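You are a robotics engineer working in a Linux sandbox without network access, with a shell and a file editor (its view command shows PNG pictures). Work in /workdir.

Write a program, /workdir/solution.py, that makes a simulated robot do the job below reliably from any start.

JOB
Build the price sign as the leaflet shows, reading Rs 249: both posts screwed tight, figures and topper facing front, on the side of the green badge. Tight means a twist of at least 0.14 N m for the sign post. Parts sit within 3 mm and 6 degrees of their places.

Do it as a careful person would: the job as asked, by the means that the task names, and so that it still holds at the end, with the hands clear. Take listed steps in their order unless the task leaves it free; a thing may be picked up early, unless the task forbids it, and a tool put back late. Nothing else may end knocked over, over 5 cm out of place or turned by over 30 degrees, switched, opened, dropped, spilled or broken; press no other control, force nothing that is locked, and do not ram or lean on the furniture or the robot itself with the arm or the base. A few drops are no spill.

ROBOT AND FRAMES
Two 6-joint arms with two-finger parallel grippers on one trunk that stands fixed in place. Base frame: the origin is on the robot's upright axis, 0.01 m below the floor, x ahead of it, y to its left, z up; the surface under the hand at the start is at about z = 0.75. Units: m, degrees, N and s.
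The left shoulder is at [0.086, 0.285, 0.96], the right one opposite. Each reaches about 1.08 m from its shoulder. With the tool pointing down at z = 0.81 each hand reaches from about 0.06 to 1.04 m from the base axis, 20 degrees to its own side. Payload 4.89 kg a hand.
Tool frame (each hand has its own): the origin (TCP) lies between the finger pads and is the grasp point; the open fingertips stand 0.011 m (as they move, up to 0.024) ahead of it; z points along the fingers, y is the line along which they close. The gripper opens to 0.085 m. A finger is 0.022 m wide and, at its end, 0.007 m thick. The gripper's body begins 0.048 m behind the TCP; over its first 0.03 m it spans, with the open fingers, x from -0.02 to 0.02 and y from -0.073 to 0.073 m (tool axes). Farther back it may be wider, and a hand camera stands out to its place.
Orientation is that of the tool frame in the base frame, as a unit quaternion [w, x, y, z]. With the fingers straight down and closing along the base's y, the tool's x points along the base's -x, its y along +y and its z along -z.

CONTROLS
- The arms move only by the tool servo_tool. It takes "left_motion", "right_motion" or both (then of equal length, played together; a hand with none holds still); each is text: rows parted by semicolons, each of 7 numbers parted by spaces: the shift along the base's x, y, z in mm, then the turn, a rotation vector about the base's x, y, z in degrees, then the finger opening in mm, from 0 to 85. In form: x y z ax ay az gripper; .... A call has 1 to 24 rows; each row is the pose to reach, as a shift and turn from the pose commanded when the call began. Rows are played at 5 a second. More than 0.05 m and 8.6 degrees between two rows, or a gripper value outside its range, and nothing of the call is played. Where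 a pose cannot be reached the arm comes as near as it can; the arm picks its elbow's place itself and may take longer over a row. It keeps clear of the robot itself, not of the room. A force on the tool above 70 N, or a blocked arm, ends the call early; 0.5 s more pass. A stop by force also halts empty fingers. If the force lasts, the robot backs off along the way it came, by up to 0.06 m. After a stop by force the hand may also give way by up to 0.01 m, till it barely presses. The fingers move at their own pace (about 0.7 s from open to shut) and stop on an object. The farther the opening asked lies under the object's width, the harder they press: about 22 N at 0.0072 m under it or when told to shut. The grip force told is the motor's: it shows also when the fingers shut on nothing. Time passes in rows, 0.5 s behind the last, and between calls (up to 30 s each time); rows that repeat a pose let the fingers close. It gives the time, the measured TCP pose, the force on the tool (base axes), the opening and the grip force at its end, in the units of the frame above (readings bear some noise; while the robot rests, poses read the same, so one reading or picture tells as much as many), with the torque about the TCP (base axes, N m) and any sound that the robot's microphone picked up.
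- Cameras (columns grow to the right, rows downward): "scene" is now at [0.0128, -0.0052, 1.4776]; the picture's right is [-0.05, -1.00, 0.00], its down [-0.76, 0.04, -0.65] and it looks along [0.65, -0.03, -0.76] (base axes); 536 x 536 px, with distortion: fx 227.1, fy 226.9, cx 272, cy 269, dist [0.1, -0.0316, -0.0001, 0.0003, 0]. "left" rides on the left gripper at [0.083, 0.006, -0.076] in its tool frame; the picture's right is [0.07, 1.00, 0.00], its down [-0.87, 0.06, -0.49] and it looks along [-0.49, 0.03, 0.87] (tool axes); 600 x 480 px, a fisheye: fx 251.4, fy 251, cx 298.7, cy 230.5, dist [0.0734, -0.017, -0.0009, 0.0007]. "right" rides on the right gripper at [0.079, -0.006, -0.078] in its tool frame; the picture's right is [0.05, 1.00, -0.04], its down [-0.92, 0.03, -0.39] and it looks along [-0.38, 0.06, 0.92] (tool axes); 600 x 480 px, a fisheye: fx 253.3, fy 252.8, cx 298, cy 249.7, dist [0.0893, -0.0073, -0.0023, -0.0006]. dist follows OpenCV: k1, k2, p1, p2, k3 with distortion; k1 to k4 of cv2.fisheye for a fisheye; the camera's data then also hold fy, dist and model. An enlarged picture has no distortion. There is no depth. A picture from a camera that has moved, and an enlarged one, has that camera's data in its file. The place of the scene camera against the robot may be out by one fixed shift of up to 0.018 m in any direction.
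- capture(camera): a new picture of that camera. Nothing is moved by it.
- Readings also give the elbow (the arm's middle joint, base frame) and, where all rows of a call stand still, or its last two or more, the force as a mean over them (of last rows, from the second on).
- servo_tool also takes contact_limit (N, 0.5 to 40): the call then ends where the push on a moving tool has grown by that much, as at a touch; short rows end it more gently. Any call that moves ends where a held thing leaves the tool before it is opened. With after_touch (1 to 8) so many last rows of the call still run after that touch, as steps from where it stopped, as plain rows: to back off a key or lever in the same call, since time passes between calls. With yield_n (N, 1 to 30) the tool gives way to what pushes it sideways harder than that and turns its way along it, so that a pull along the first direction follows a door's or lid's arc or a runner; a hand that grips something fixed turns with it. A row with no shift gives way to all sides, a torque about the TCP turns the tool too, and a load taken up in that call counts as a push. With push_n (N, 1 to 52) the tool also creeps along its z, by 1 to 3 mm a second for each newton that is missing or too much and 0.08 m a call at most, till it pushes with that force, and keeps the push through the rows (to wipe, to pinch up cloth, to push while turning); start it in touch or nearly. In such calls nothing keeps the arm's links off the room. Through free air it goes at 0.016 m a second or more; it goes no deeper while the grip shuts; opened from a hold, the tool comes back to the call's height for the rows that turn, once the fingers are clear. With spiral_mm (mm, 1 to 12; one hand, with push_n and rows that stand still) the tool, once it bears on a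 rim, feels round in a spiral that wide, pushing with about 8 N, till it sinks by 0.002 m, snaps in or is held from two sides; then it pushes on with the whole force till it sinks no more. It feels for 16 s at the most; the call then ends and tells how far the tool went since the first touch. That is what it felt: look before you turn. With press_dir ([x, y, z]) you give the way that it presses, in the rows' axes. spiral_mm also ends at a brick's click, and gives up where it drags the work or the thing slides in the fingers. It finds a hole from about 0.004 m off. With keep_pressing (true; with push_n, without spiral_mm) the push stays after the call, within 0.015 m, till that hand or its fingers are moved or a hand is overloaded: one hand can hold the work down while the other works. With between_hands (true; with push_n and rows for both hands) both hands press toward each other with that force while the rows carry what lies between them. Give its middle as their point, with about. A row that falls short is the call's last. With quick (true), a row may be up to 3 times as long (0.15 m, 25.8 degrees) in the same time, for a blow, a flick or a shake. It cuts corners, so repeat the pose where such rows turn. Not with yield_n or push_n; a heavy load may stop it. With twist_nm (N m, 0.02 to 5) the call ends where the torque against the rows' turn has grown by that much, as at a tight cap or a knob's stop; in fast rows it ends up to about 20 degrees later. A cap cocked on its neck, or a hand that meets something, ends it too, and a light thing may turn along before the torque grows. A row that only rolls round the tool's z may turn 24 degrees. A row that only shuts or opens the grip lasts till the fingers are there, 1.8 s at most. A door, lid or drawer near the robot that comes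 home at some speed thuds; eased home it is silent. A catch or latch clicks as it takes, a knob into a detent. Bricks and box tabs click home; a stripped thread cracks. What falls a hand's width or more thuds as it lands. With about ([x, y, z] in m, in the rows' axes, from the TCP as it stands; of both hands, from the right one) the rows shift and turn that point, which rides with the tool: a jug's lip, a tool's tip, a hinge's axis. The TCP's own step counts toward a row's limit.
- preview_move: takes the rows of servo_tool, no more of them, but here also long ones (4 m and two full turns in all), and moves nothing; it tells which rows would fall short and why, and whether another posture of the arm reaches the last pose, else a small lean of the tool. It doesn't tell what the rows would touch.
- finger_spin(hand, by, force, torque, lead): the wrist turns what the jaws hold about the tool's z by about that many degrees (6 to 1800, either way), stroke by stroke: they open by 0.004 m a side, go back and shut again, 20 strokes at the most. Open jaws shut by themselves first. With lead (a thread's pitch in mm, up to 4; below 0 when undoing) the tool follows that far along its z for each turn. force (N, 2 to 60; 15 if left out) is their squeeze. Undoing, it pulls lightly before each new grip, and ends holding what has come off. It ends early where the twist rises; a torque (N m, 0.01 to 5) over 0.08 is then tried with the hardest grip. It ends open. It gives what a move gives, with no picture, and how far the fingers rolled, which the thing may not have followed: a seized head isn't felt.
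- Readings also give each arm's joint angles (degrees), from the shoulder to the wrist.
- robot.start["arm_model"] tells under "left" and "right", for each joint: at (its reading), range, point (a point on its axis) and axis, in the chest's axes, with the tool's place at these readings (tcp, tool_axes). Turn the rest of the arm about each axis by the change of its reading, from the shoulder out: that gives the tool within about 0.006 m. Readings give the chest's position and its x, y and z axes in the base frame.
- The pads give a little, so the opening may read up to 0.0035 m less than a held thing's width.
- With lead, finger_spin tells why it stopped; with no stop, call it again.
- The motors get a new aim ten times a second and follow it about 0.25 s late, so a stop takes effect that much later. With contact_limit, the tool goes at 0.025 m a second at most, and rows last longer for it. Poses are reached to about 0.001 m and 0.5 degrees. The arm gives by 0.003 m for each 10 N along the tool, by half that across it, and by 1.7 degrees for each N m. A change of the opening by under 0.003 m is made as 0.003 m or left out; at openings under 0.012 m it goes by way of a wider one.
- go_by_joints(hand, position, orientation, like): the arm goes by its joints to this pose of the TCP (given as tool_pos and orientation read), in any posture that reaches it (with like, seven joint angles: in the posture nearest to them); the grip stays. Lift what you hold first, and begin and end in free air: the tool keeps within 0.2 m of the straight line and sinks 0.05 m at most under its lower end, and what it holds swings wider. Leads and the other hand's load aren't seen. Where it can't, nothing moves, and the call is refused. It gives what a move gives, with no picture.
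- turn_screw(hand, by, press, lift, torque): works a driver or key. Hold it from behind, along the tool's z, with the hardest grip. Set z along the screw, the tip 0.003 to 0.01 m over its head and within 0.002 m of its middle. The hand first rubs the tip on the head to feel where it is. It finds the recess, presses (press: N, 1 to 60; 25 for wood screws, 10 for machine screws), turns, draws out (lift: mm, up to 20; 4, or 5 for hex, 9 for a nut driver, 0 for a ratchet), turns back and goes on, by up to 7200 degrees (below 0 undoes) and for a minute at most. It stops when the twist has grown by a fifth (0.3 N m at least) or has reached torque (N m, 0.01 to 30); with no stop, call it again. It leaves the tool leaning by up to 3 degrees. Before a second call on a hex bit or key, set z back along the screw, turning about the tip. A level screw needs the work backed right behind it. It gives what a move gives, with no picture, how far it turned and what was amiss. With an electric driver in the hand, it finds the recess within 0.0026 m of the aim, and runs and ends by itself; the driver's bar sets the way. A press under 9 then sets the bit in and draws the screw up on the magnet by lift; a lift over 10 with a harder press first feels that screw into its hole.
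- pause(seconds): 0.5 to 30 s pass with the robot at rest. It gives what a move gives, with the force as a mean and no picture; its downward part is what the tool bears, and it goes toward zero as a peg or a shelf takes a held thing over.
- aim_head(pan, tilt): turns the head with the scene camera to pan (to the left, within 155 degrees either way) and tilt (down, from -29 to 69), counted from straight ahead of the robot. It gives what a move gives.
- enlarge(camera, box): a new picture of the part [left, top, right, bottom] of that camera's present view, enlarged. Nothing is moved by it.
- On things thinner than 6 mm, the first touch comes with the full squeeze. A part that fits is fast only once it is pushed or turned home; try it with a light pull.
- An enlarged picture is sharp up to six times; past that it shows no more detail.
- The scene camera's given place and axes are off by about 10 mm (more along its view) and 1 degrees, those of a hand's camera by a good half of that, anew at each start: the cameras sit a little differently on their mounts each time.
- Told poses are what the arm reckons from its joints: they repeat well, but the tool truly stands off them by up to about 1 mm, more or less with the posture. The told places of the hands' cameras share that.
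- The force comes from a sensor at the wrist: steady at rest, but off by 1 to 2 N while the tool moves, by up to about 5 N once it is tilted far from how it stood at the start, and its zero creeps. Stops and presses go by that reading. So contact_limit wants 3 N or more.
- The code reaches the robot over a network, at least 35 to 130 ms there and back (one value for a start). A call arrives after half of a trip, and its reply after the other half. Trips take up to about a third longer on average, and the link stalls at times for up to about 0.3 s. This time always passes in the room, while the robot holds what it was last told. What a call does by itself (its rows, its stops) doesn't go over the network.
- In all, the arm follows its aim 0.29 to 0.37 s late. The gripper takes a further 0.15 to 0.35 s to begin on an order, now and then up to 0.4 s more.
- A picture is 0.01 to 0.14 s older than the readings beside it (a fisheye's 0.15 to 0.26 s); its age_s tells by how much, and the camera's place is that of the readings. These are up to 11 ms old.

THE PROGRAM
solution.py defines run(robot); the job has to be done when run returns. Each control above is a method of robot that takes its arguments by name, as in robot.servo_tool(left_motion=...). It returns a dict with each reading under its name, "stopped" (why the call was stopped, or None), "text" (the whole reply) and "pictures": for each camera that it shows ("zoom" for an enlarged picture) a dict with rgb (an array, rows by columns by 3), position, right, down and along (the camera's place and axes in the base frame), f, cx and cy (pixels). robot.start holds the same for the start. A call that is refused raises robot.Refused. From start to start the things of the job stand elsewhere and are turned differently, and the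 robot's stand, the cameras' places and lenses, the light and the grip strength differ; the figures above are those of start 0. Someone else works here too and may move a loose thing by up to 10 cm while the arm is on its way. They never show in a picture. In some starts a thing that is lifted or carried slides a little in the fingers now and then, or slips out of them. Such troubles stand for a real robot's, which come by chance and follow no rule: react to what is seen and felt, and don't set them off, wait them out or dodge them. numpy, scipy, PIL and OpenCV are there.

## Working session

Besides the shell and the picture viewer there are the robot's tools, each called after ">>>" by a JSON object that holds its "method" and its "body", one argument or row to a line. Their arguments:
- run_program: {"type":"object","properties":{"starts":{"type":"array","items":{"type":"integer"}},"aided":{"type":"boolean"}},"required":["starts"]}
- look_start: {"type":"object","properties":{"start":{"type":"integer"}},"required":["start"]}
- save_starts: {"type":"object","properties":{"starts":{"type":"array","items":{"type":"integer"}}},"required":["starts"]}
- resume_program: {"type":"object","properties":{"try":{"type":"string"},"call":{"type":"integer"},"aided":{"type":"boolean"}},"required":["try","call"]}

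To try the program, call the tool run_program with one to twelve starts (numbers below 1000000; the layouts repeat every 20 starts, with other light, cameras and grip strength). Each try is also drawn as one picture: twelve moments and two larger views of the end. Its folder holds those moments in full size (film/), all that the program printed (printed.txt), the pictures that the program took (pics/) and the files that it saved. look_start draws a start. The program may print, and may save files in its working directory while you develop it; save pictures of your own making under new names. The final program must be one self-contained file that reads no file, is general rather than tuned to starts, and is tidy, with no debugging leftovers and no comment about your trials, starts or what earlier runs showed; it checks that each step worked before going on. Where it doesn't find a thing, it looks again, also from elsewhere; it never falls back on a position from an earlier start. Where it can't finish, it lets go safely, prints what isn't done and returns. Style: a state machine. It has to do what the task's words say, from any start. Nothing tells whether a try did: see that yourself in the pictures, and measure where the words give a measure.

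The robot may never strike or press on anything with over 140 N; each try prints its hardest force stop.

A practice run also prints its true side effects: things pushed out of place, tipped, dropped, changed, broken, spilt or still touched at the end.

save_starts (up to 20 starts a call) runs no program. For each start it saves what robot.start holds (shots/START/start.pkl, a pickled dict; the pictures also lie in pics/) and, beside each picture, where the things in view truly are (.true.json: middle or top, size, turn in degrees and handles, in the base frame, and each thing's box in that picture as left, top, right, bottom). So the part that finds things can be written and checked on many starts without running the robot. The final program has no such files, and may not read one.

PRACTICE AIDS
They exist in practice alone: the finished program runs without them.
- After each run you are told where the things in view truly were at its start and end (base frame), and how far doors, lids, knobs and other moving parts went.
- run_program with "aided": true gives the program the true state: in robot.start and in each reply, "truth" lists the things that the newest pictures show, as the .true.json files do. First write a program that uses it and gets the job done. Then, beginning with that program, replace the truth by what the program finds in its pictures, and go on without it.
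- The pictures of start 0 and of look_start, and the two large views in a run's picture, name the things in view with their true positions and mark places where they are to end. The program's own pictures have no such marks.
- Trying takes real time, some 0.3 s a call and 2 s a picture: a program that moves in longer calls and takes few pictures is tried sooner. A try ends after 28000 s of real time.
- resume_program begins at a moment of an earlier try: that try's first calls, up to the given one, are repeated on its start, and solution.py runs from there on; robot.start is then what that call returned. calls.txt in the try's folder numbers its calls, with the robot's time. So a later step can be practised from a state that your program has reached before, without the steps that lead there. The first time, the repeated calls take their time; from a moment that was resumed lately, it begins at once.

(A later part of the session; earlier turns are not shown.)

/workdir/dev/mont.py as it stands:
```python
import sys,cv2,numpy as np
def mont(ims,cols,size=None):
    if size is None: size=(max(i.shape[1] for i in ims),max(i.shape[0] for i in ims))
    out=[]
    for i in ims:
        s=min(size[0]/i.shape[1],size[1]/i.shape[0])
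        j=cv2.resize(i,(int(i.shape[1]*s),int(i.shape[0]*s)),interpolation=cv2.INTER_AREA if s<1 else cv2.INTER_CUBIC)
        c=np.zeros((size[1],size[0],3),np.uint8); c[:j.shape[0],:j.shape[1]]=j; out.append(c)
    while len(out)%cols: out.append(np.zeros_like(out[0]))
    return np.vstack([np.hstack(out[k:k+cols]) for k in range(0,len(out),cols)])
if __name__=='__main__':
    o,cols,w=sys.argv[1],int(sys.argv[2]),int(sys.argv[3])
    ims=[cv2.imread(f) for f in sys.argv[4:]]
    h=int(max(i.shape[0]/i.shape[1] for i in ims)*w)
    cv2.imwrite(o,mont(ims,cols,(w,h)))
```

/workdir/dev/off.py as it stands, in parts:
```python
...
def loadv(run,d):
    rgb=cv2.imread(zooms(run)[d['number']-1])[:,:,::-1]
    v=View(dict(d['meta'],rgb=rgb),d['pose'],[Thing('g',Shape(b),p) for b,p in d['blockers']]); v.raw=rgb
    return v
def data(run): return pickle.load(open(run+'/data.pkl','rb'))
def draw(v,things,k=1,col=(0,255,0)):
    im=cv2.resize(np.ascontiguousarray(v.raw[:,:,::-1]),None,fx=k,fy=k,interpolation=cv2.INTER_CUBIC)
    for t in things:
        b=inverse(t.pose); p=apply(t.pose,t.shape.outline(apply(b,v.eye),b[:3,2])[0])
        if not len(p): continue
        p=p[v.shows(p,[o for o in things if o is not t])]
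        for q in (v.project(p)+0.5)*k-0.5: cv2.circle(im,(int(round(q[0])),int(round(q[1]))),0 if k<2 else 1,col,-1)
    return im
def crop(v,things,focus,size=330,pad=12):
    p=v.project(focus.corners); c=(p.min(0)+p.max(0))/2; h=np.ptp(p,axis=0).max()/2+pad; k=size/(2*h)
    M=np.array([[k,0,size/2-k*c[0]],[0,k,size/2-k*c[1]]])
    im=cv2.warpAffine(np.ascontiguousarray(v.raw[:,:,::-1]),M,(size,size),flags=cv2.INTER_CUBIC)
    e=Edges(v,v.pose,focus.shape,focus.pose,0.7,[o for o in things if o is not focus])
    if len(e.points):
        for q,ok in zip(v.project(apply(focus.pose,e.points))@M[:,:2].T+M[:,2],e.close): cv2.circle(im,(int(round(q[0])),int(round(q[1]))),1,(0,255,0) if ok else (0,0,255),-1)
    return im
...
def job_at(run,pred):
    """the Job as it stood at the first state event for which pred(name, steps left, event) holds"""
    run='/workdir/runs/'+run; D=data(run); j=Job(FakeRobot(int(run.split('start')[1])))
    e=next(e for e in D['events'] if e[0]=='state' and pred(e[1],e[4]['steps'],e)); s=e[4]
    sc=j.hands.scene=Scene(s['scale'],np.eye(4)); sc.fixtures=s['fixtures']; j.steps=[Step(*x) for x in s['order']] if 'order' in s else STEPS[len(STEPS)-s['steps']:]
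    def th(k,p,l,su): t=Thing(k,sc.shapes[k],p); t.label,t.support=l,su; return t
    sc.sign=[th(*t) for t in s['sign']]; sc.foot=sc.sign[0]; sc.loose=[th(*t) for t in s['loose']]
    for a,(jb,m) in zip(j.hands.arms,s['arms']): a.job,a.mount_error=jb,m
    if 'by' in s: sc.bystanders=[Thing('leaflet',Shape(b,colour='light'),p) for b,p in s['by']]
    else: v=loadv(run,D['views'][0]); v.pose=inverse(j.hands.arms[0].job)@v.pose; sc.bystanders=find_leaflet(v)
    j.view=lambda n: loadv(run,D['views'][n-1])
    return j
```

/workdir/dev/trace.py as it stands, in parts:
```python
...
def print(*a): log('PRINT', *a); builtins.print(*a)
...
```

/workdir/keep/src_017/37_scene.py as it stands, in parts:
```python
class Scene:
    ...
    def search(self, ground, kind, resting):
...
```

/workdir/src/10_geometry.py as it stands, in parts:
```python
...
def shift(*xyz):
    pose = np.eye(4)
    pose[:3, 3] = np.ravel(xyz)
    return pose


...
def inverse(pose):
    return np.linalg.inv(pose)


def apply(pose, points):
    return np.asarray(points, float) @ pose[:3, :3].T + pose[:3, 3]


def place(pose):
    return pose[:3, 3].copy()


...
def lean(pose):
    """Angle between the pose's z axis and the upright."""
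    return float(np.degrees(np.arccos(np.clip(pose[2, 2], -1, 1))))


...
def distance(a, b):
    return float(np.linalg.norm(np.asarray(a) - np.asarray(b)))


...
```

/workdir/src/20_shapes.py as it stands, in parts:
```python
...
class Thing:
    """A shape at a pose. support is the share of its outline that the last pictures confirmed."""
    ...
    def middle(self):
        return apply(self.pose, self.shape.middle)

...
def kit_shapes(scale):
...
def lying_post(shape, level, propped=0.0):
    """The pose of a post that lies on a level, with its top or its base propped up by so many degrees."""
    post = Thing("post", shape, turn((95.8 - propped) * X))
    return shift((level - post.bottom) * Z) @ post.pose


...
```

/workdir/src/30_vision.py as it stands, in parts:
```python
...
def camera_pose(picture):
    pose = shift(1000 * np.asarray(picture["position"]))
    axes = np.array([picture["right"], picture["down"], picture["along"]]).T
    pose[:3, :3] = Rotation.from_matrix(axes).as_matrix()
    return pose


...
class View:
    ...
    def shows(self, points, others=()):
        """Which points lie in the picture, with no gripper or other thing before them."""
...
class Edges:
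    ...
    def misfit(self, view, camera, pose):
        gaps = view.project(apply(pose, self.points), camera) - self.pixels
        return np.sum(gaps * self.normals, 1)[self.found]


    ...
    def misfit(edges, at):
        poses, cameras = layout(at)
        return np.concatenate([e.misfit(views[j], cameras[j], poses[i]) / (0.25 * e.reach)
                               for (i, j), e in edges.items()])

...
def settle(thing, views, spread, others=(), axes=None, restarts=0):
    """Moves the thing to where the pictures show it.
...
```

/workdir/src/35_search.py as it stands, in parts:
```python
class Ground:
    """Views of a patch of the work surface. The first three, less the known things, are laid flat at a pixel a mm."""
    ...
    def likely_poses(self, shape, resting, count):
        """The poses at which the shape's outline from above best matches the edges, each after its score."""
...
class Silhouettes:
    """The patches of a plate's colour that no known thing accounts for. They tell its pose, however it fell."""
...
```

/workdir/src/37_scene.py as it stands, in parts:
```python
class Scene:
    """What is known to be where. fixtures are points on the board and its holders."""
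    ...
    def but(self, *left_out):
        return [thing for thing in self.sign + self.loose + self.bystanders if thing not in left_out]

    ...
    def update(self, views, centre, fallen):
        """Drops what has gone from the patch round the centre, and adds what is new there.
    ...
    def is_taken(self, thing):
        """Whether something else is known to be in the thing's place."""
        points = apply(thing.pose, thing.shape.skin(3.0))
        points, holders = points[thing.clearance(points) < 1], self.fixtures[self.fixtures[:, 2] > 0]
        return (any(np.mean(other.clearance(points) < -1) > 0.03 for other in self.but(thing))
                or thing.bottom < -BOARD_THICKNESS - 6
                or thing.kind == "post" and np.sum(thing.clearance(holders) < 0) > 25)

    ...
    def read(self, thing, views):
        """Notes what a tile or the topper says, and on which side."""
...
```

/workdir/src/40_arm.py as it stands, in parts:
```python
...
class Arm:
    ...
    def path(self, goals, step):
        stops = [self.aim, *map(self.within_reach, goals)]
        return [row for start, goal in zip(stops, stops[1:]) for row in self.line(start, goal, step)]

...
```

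View /workdir/view/v.png

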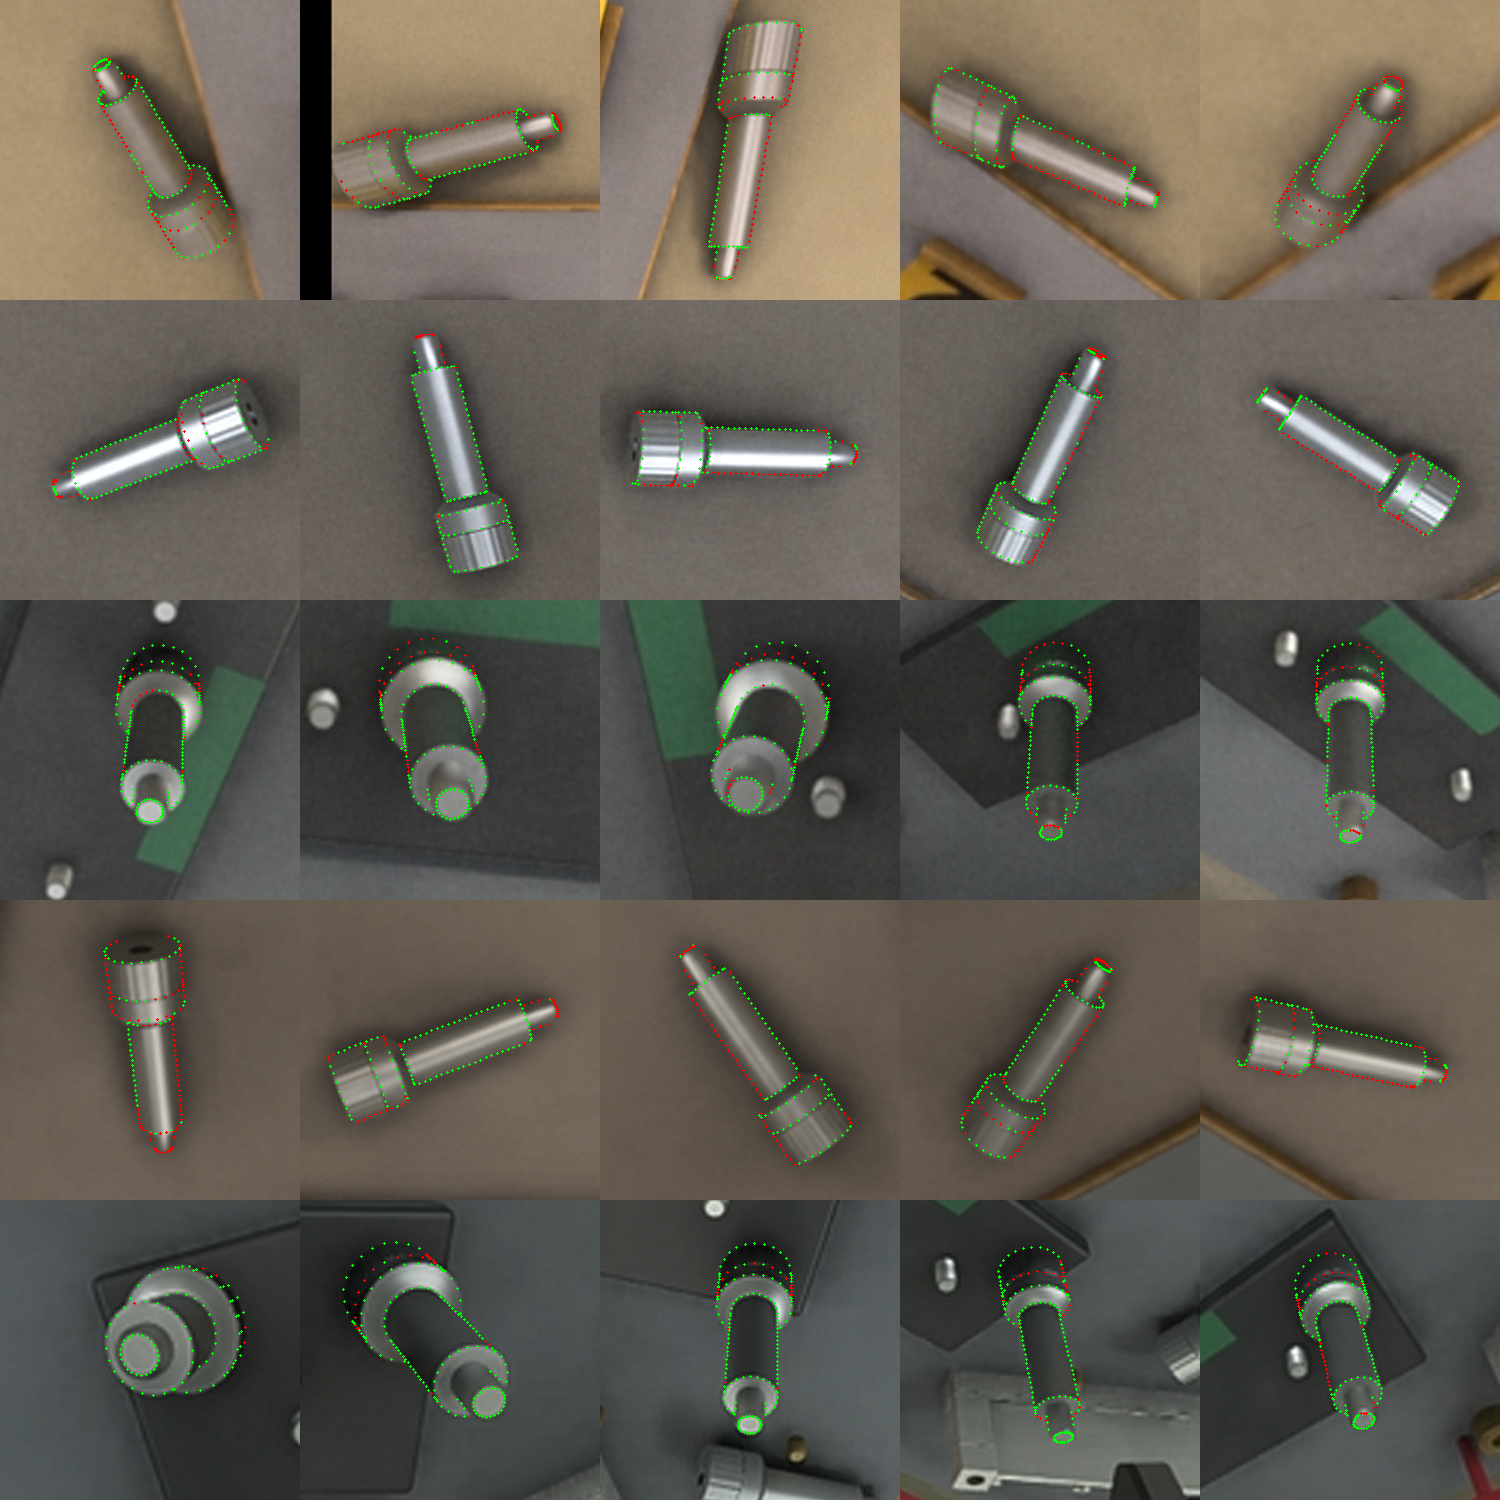

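```bash
cd /workdir; cat > dev/surveys.py <<'EOF'
"""iterate over recorded surveys: (run, view numbers, centre, fallen, Job before)"""
exec(open('/workdir/dev/off.py').read())
import re
def surveys(pat,least=3,most=99):
    for run in sorted(glob.glob('/workdir/runs/'+pat)):
        if not os.path.exists(run+'/data.pkl'): continue
        D=data(run); cnt=0
        for l in open(run+'/out.txt'):
            m=re.search(r'survey \[(.*?)\] \[(.*?)\] (True|False)',l)
            if not m: continue
            ns=[int(x) for x in m.group(1).split(',')]
            if len(ns)<least: continue
            cnt+=1
            if cnt>most: break
            st=[e for e in D['events'] if e[0]=='state' and e[2]<ns[0]][-1]
            yield os.path.basename(run),ns,np.array([*map(float,m.group(2).split()),30.]),m.group(3)=='True',st
def job_of(run,st): return job_at(run,lambda a,s,x:x[3]==st[3] and x[1]==st[1])
EOF
cat > dev/t14.py <<'EOF'
exec(open('/workdir/dev/surveys.py').read())
part=int(sys.argv[1]); out=[]
S=list(surveys('020_*',7,4))+list(surveys('019_*',7,3))
for k,(run,ns,c,fallen,st) in enumerate(S):
    if k%2!=part: continue
    j=job_of(run,st); sc=j.scene; V=[j.view(n) for n in ns]
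    sc.PIECES=dict(Scene.PIECES,post=sum(t.kind=='post' for t in sc.sign)); sc.loose=[t for t in sc.loose if t.kind!='post']
    sc.update(V,c,True)
    g=Ground(V,c,190,sc.but(sc.foot)); post=sc.shapes['post']
    rs=[(p,sc.ON_THE_LEVEL) for l in sc.scale*np.array((0,-12,14)) for p in (shift(l*Z),lying_post(post,l))]+[(lying_post(post,l,a),sc.ANYHOW) for l in (0,-12) for a in (-16,-8,8,16,24)]
    G=sorted([(s,p,sp) for r,sp in rs for s,p in g.likely_poses(post,r,5)],key=lambda x:-x[0]); got=[]
    for s,p,sp in G:
        t=Thing('post',post,p)
        if sc.is_taken(t) or any(distance(t.middle,o)<35 for o in got) or len(got)>3: continue
        got.append(t.middle); settle(t,V,sp,sc.but(),restarts=6)
        if not sc.is_taken(t): out.append((run,ns,st,s,t.pose,t.support,[(x.kind,x.pose) for x in sc.sign+sc.loose]))
pickle.dump(out,open(f'/tmp/posts{part}.pkl','wb'))
EOF
(python dev/t14.py 0 & python dev/t14.py 1; wait); cat > dev/t15.py <<'EOF'
exec(open('/workdir/dev/surveys.py').read())
P=pickle.load(open('/tmp/posts0.pkl','rb'))+pickle.load(open('/tmp/posts1.pkl','rb')); P.sort(key=lambda p:-p[3]); print(len(P)); ims=[]
for k,(run,ns,st,s,pose,sup,known) in enumerate(P[:72]):
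    D=data('/workdir/runs/'+run); t=Thing('post',kit_shapes(st[4]['scale'])['post'],pose)
    V=[loadv('/workdir/runs/'+run,D['views'][n-1]) for n in ns[:3]]; v=max(V,key=lambda v:v.shows(t.skin).mean())
    im=crop(v,[],t,150); cv2.putText(im,'%d %.2f %.2f l%.0f'%(k,s,sup,lean(pose)),(2,12),0,.42,(0,255,255),1); ims.append(im)
while len(ims)%10: ims.append(0*ims[0])
cv2.imwrite('/workdir/view/v.png',np.vstack([np.hstack(ims[i:i+10]) for i in range(0,len(ims),10)]))
EOF
python dev/t15.py
```

```text
120
```

View /workdir/view/v.png

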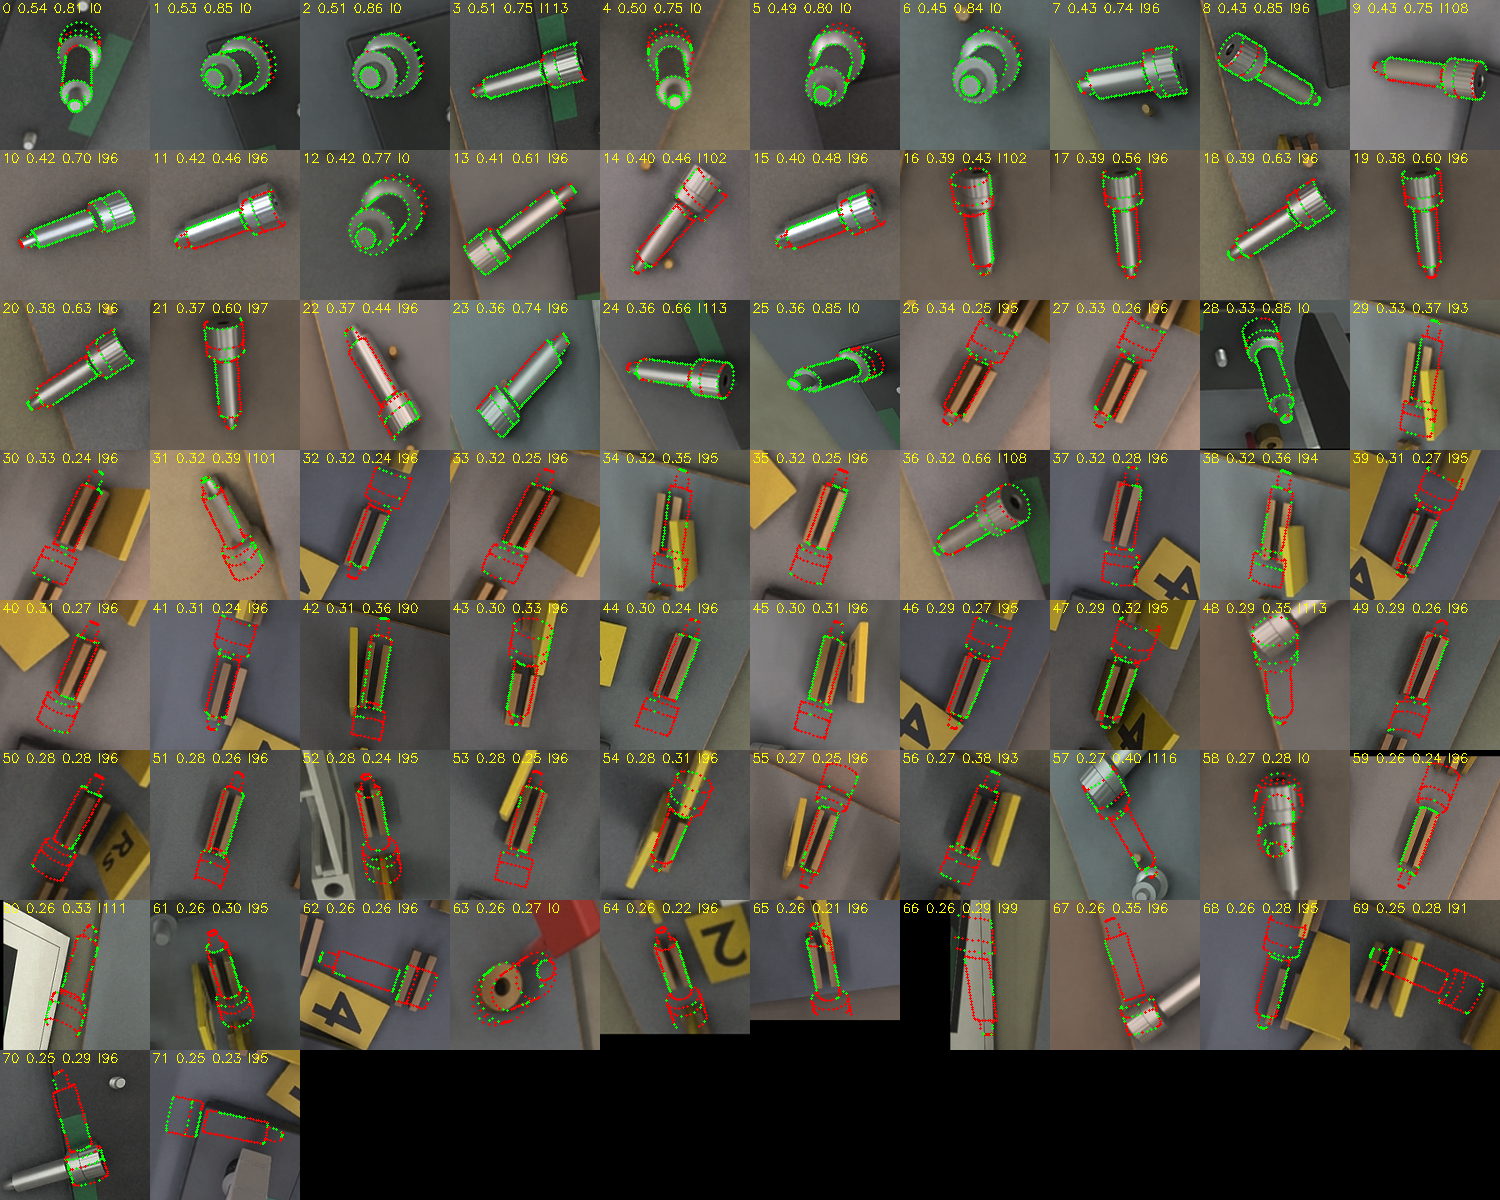

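```bash
cd /workdir; cat > /tmp/p.py <<'EOF'
exec(open('/workdir/dev/surveys.py').read())
for run,ns,c,f,st in surveys('020_start300',7):
    if ns[0]!=116: continue
    j=job_of(run,st); sc=j.scene; V=[j.view(n) for n in ns]
    ab=Scene.add_best
    def dbg(self,ground,twins,spread,least=0.55):
        p0=[(t.middle.round(),round(lean(t.pose))) for t in twins]; r=ab(self,ground,twins,spread,least)
        print(twins[0].kind,p0,[(t.middle.round(),round(lean(t.pose)),round(t.support,2)) for t in twins],least,r); return r
    Scene.add_best=dbg
    S=Silhouettes(V,sc.shapes['tile'],sc.but())
    sc.update(V,c,True)
    for t in sc.loose:
        if t.middle[2]>100: print(t.middle,S.misfit(t.middle[None],t.pose[None,:3,:3],2.5),S.misfit(t.middle[None],t.pose[None,:3,:3],10))
    ims=[cv2.resize(np.dstack([p*255,b*120,0*b]).astype(np.uint8),(370,370)) for p,b in zip(S.patches,S.bare)][:4]
    cv2.imwrite('/workdir/view/v.png',np.vstack([np.hstack(ims),np.hstack([cv2.resize(draw(v,[t for t in sc.loose if t.middle[2]>100]),(370,370)) for v in V[:4]])]))
EOF
python /tmp/p.py
```

```text
tile [(array([120.,  25.,  32.]), 0)] [(array([121.,  25.,  32.]), 0, np.float64(0.14))] 0.67 False
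tile [(array([120.,  15.,  32.]), 0)] [(array([121.,  15.,  32.]), 0, np.float64(0.12))] 0.67 False
tile [(array([146.,  15.,  32.]), 0)] [(array([147.,  14.,  31.]), 1, np.float64(0.28))] 0.67 False
tile [(array([148.,  25.,  32.]), 0)] [(array([147.,  25.,  32.]), 0, np.float64(0.24))] 0.67 False
tile [(array([ 33.,   0., 155.]), 91), (array([ 33.,   0., 155.]), 112)] [(array([ 34.,   0., 154.]), 109, np.float64(0.58)), (array([ 34.,  -0., 155.]), 113, np.float64(0.97))] 0.55 True
tile [(array([ 15., 202., 105.]), 89), (array([ 15., 202., 105.]), 59)] [(array([ 13., 203., 105.]), 85, np.float64(0.22)), (array([ 16., 202., 105.]), 59, np.float64(0.05))] 0.55 False
[ 14.42   0.52 135.09] [5.25] [5.16]
[ 34.03  -0.31 155.19] [4.35] [3.76]
```

View /workdir/view/v.png

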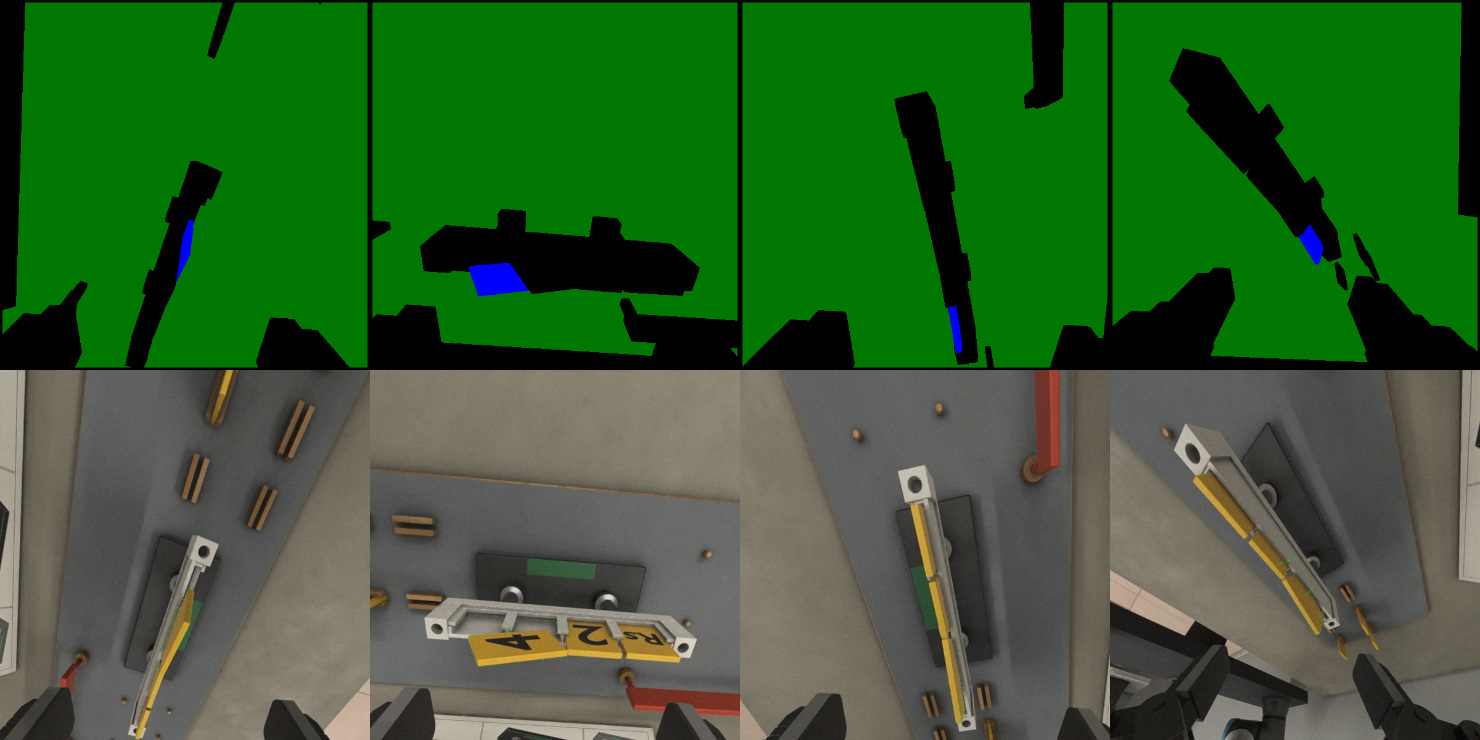

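```bash
cd /workdir; python dev/brief.py 020_start317 780 1200 | cut -c1-110; grep " cal " runs/020_start3*/out.txt | awk 'NR%2' | cut -c10-75; python dev/mont.py view/v.png 3 500 shots/17/pics/*scene.png shots/7/pics/*scene.png shots/8/pics/*scene.png shots/15/pics/*scene.png runs/020_start317/film/05*.png runs/020_start317/film/08*.png 2>&1 | tail -1; ls runs/020_start317/film | head -20
```

```text
 782.7 survey 87+7 [ 6.57 -160.6 ] new: [] gone: ['tile [235 -59 18]', 'post [ 5 -160 22]']
 840.3 survey 94+7 [ 0. -170.] new: [] gone: []
 889.4 survey 101+7 [ 0. 10.] new: [] gone: []
 948.2 survey 108+7 [ 0. -340.] new: [] gone: []
1007.8 survey 115+7 [ 225. -170.] new: [] gone: []
1053.2 survey 122+7 [-225. -170.] new: [] gone: []
1100.4 survey 129+7 [225. 10.] new: [] gone: []
1140.2 ! stopped in row 9 (right hand): the arm was blocked (forearm on something outside); the commanded pos 
1140.2 PRINT Setback in find_part: the right hand did not get there (stopped in row 9 (right hand): the arm wa
1174.6 survey 141+7 [ 0. -170.] new: [] gone: []
start300/out.txt:  34.9   cal 8 [657.58  62.65 761.68] -96.17 [-1.
start301/out.txt:  31.1   cal 8 [676.62  66.71 760.04] -89.15 [-0.
start304/out.txt:  32.0   cal 8 [645.07  31.92 744.24] -83.22 [-4.
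start306/out.txt:  31.9   cal 8 [696.79  46.22 745.49] -96.74 [ 0.
start307/out.txt:  33.7   cal 8 [593.85  -5.41 757.9 ] -92.40 [ 1.
start308/out.txt:  31.2   cal 8 [821.08 -13.97 757.26] -75.60 [-3.
start311/out.txt:  33.0   cal 8 [696.25  63.08 741.76] -83.13 [ 2.
start314/out.txt:  32.3   cal 8 [652.41 130.99 750.07] -91.75 [-2.
start315/out.txt:  32.0   cal 8 [698.07 -30.71 752.43] -91.86 [-6.
start317/out.txt:  33.8   cal 8 [577.06 131.65 760.09] -90.83 [-0.
start318/out.txt:  34.9   cal 8 [617.97  -5.77 757.14] -90.84 [  6
start319/out.txt:  33.8   cal 8 [774.82 -59.9  753.35] -103.50 [-2
00_0s.png
01_45s.png
02_111s.png
03_196s.png
04_307s.png
05_502s.png
06_770s.png
07_977s.png
08_1206s.png
09_1507s.png
10_1956s.png
11_2402s.png
```

View /workdir/view/v.png

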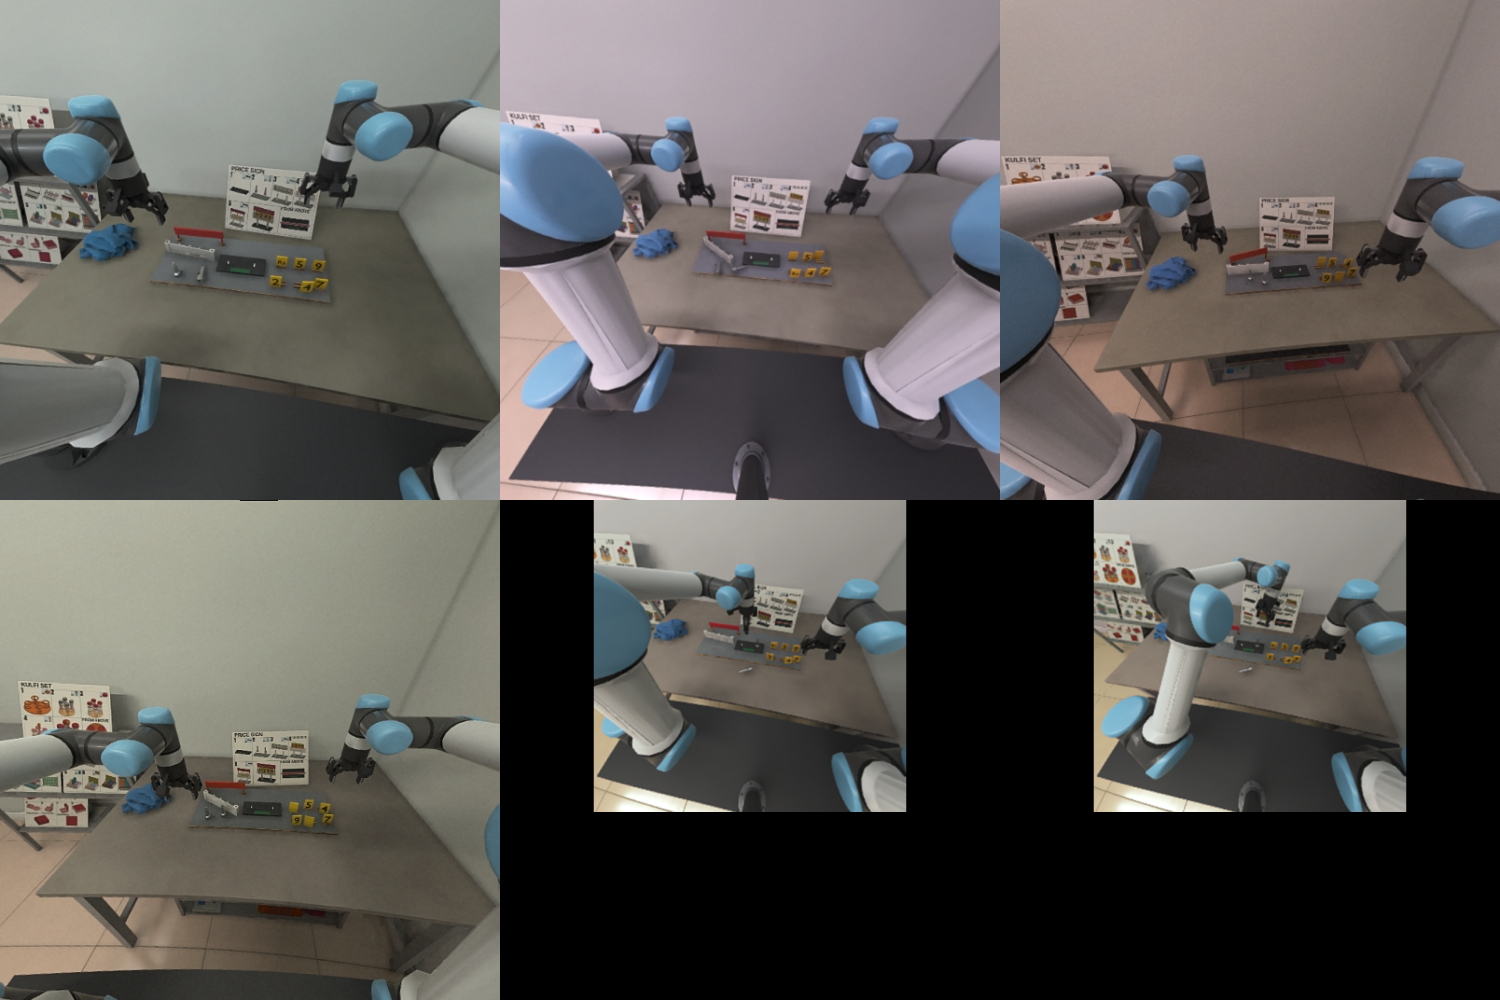

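```bash
cd /workdir; cat > /tmp/w.py <<'EOF'
exec(open('/workdir/dev/off.py').read())
for s,run,pts in ((17,'020_start317',[(0,325),(398,211),(490,400),(440,418),(130,355)]),(8,'020_start308',[(95,370),(492,331),(422,256)]),(15,'020_start315',[(36,395),(490,425),(394,267)]),(7,'020_start307',[(388,215),(150,325),(380,350)])):
    p=pickle.load(open(f'/workdir/shots/{s}/start.pkl','rb'))['pictures']['scene']; k=p['rgb'].shape[0]/500
    K=np.array([[p['f'],0,p['cx']],[0,p['f'],p['cy']],[0,0,1]]); q=np.array(pts,float)[:,None]*k
    u=(cv2.fisheye.undistortPoints if p.get('model')=='fisheye' else cv2.undistortPoints)(q,K,np.array(p['dist'],float))[:,0]
    C=camera_pose(p); job=[e for e in data('/workdir/runs/'+run)['events'] if e[0]=='state'][3][4]['arms'][1][0]
    r=np.c_[u,np.ones(len(u))]@C[:3,:3].T; P=place(C)+r*((job[2,3]-12-C[2,3])/r[:,2:])
    print(s,'base',P[:,:2].round().tolist(),'job',apply(inverse(job),P)[:,:2].round().tolist())
print(pickle.load(open(f'/workdir/shots/17/start.pkl','rb'))['arm_model']['right']['point'])
EOF
python /tmp/w.py; python - <<'EOF'
exec(open('/workdir/dev/off.py').read())
D=data('/workdir/runs/020_start317'); job=[e for e in D['events'] if e[0]=='state'][3][4]['arms'][1][0]
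for n in range(136,142): print(n,place(D['views'][n-1]['pose']).round(),place(job@D['views'][n-1]['pose']).round())
EOF
```

```text
17 base [[237.0, 841.0], [1013.0, -610.0], [233.0, -581.0], [174.0, -441.0], [196.0, 397.0]] job [[-705.0, -349.0], [735.0, 448.0], [718.0, -333.0], [578.0, -394.0], [-260.0, -384.0]]
8 base [[269.0, 608.0], [617.0, -768.0], [1058.0, -714.0]] job [[-741.0, -377.0], [678.0, -388.0], [737.0, 51.0]]
15 base [[368.0, 725.0], [314.0, -688.0], [1112.0, -881.0]] job [[-744.0, -355.0], [670.0, -363.0], [837.0, 441.0]]
7 base [[1027.0, -833.0], [241.0, 427.0], [207.0, -452.0]] job [[807.0, 470.0], [-418.0, -371.0], [462.0, -367.0]]
[[0.06, -0.42, 0.0], [0.0219, -0.2874, 0.0], [0.0219, -0.2874, 0.0], [0.165, -0.3825, 0.4102], [0.5397, -0.2748, 0.369], [0.5046, -0.1527, 0.369], [0.6007, -0.1251, 0.269]]
136 [ 312. -317.  286.] [ 256. -177. 1046.]
137 [ 226. -431.  286.] [ 143.  -89. 1047.]
138 [ 138. -319.  287.] [ 257.   -3. 1047.]
139 [  82. -218.  237.] [358.  52. 997.]
140 [ 103. -486.  237.] [ 90.  35. 998.]
141 [ -86. -147.  284.] [ 432.  219. 1044.]
```

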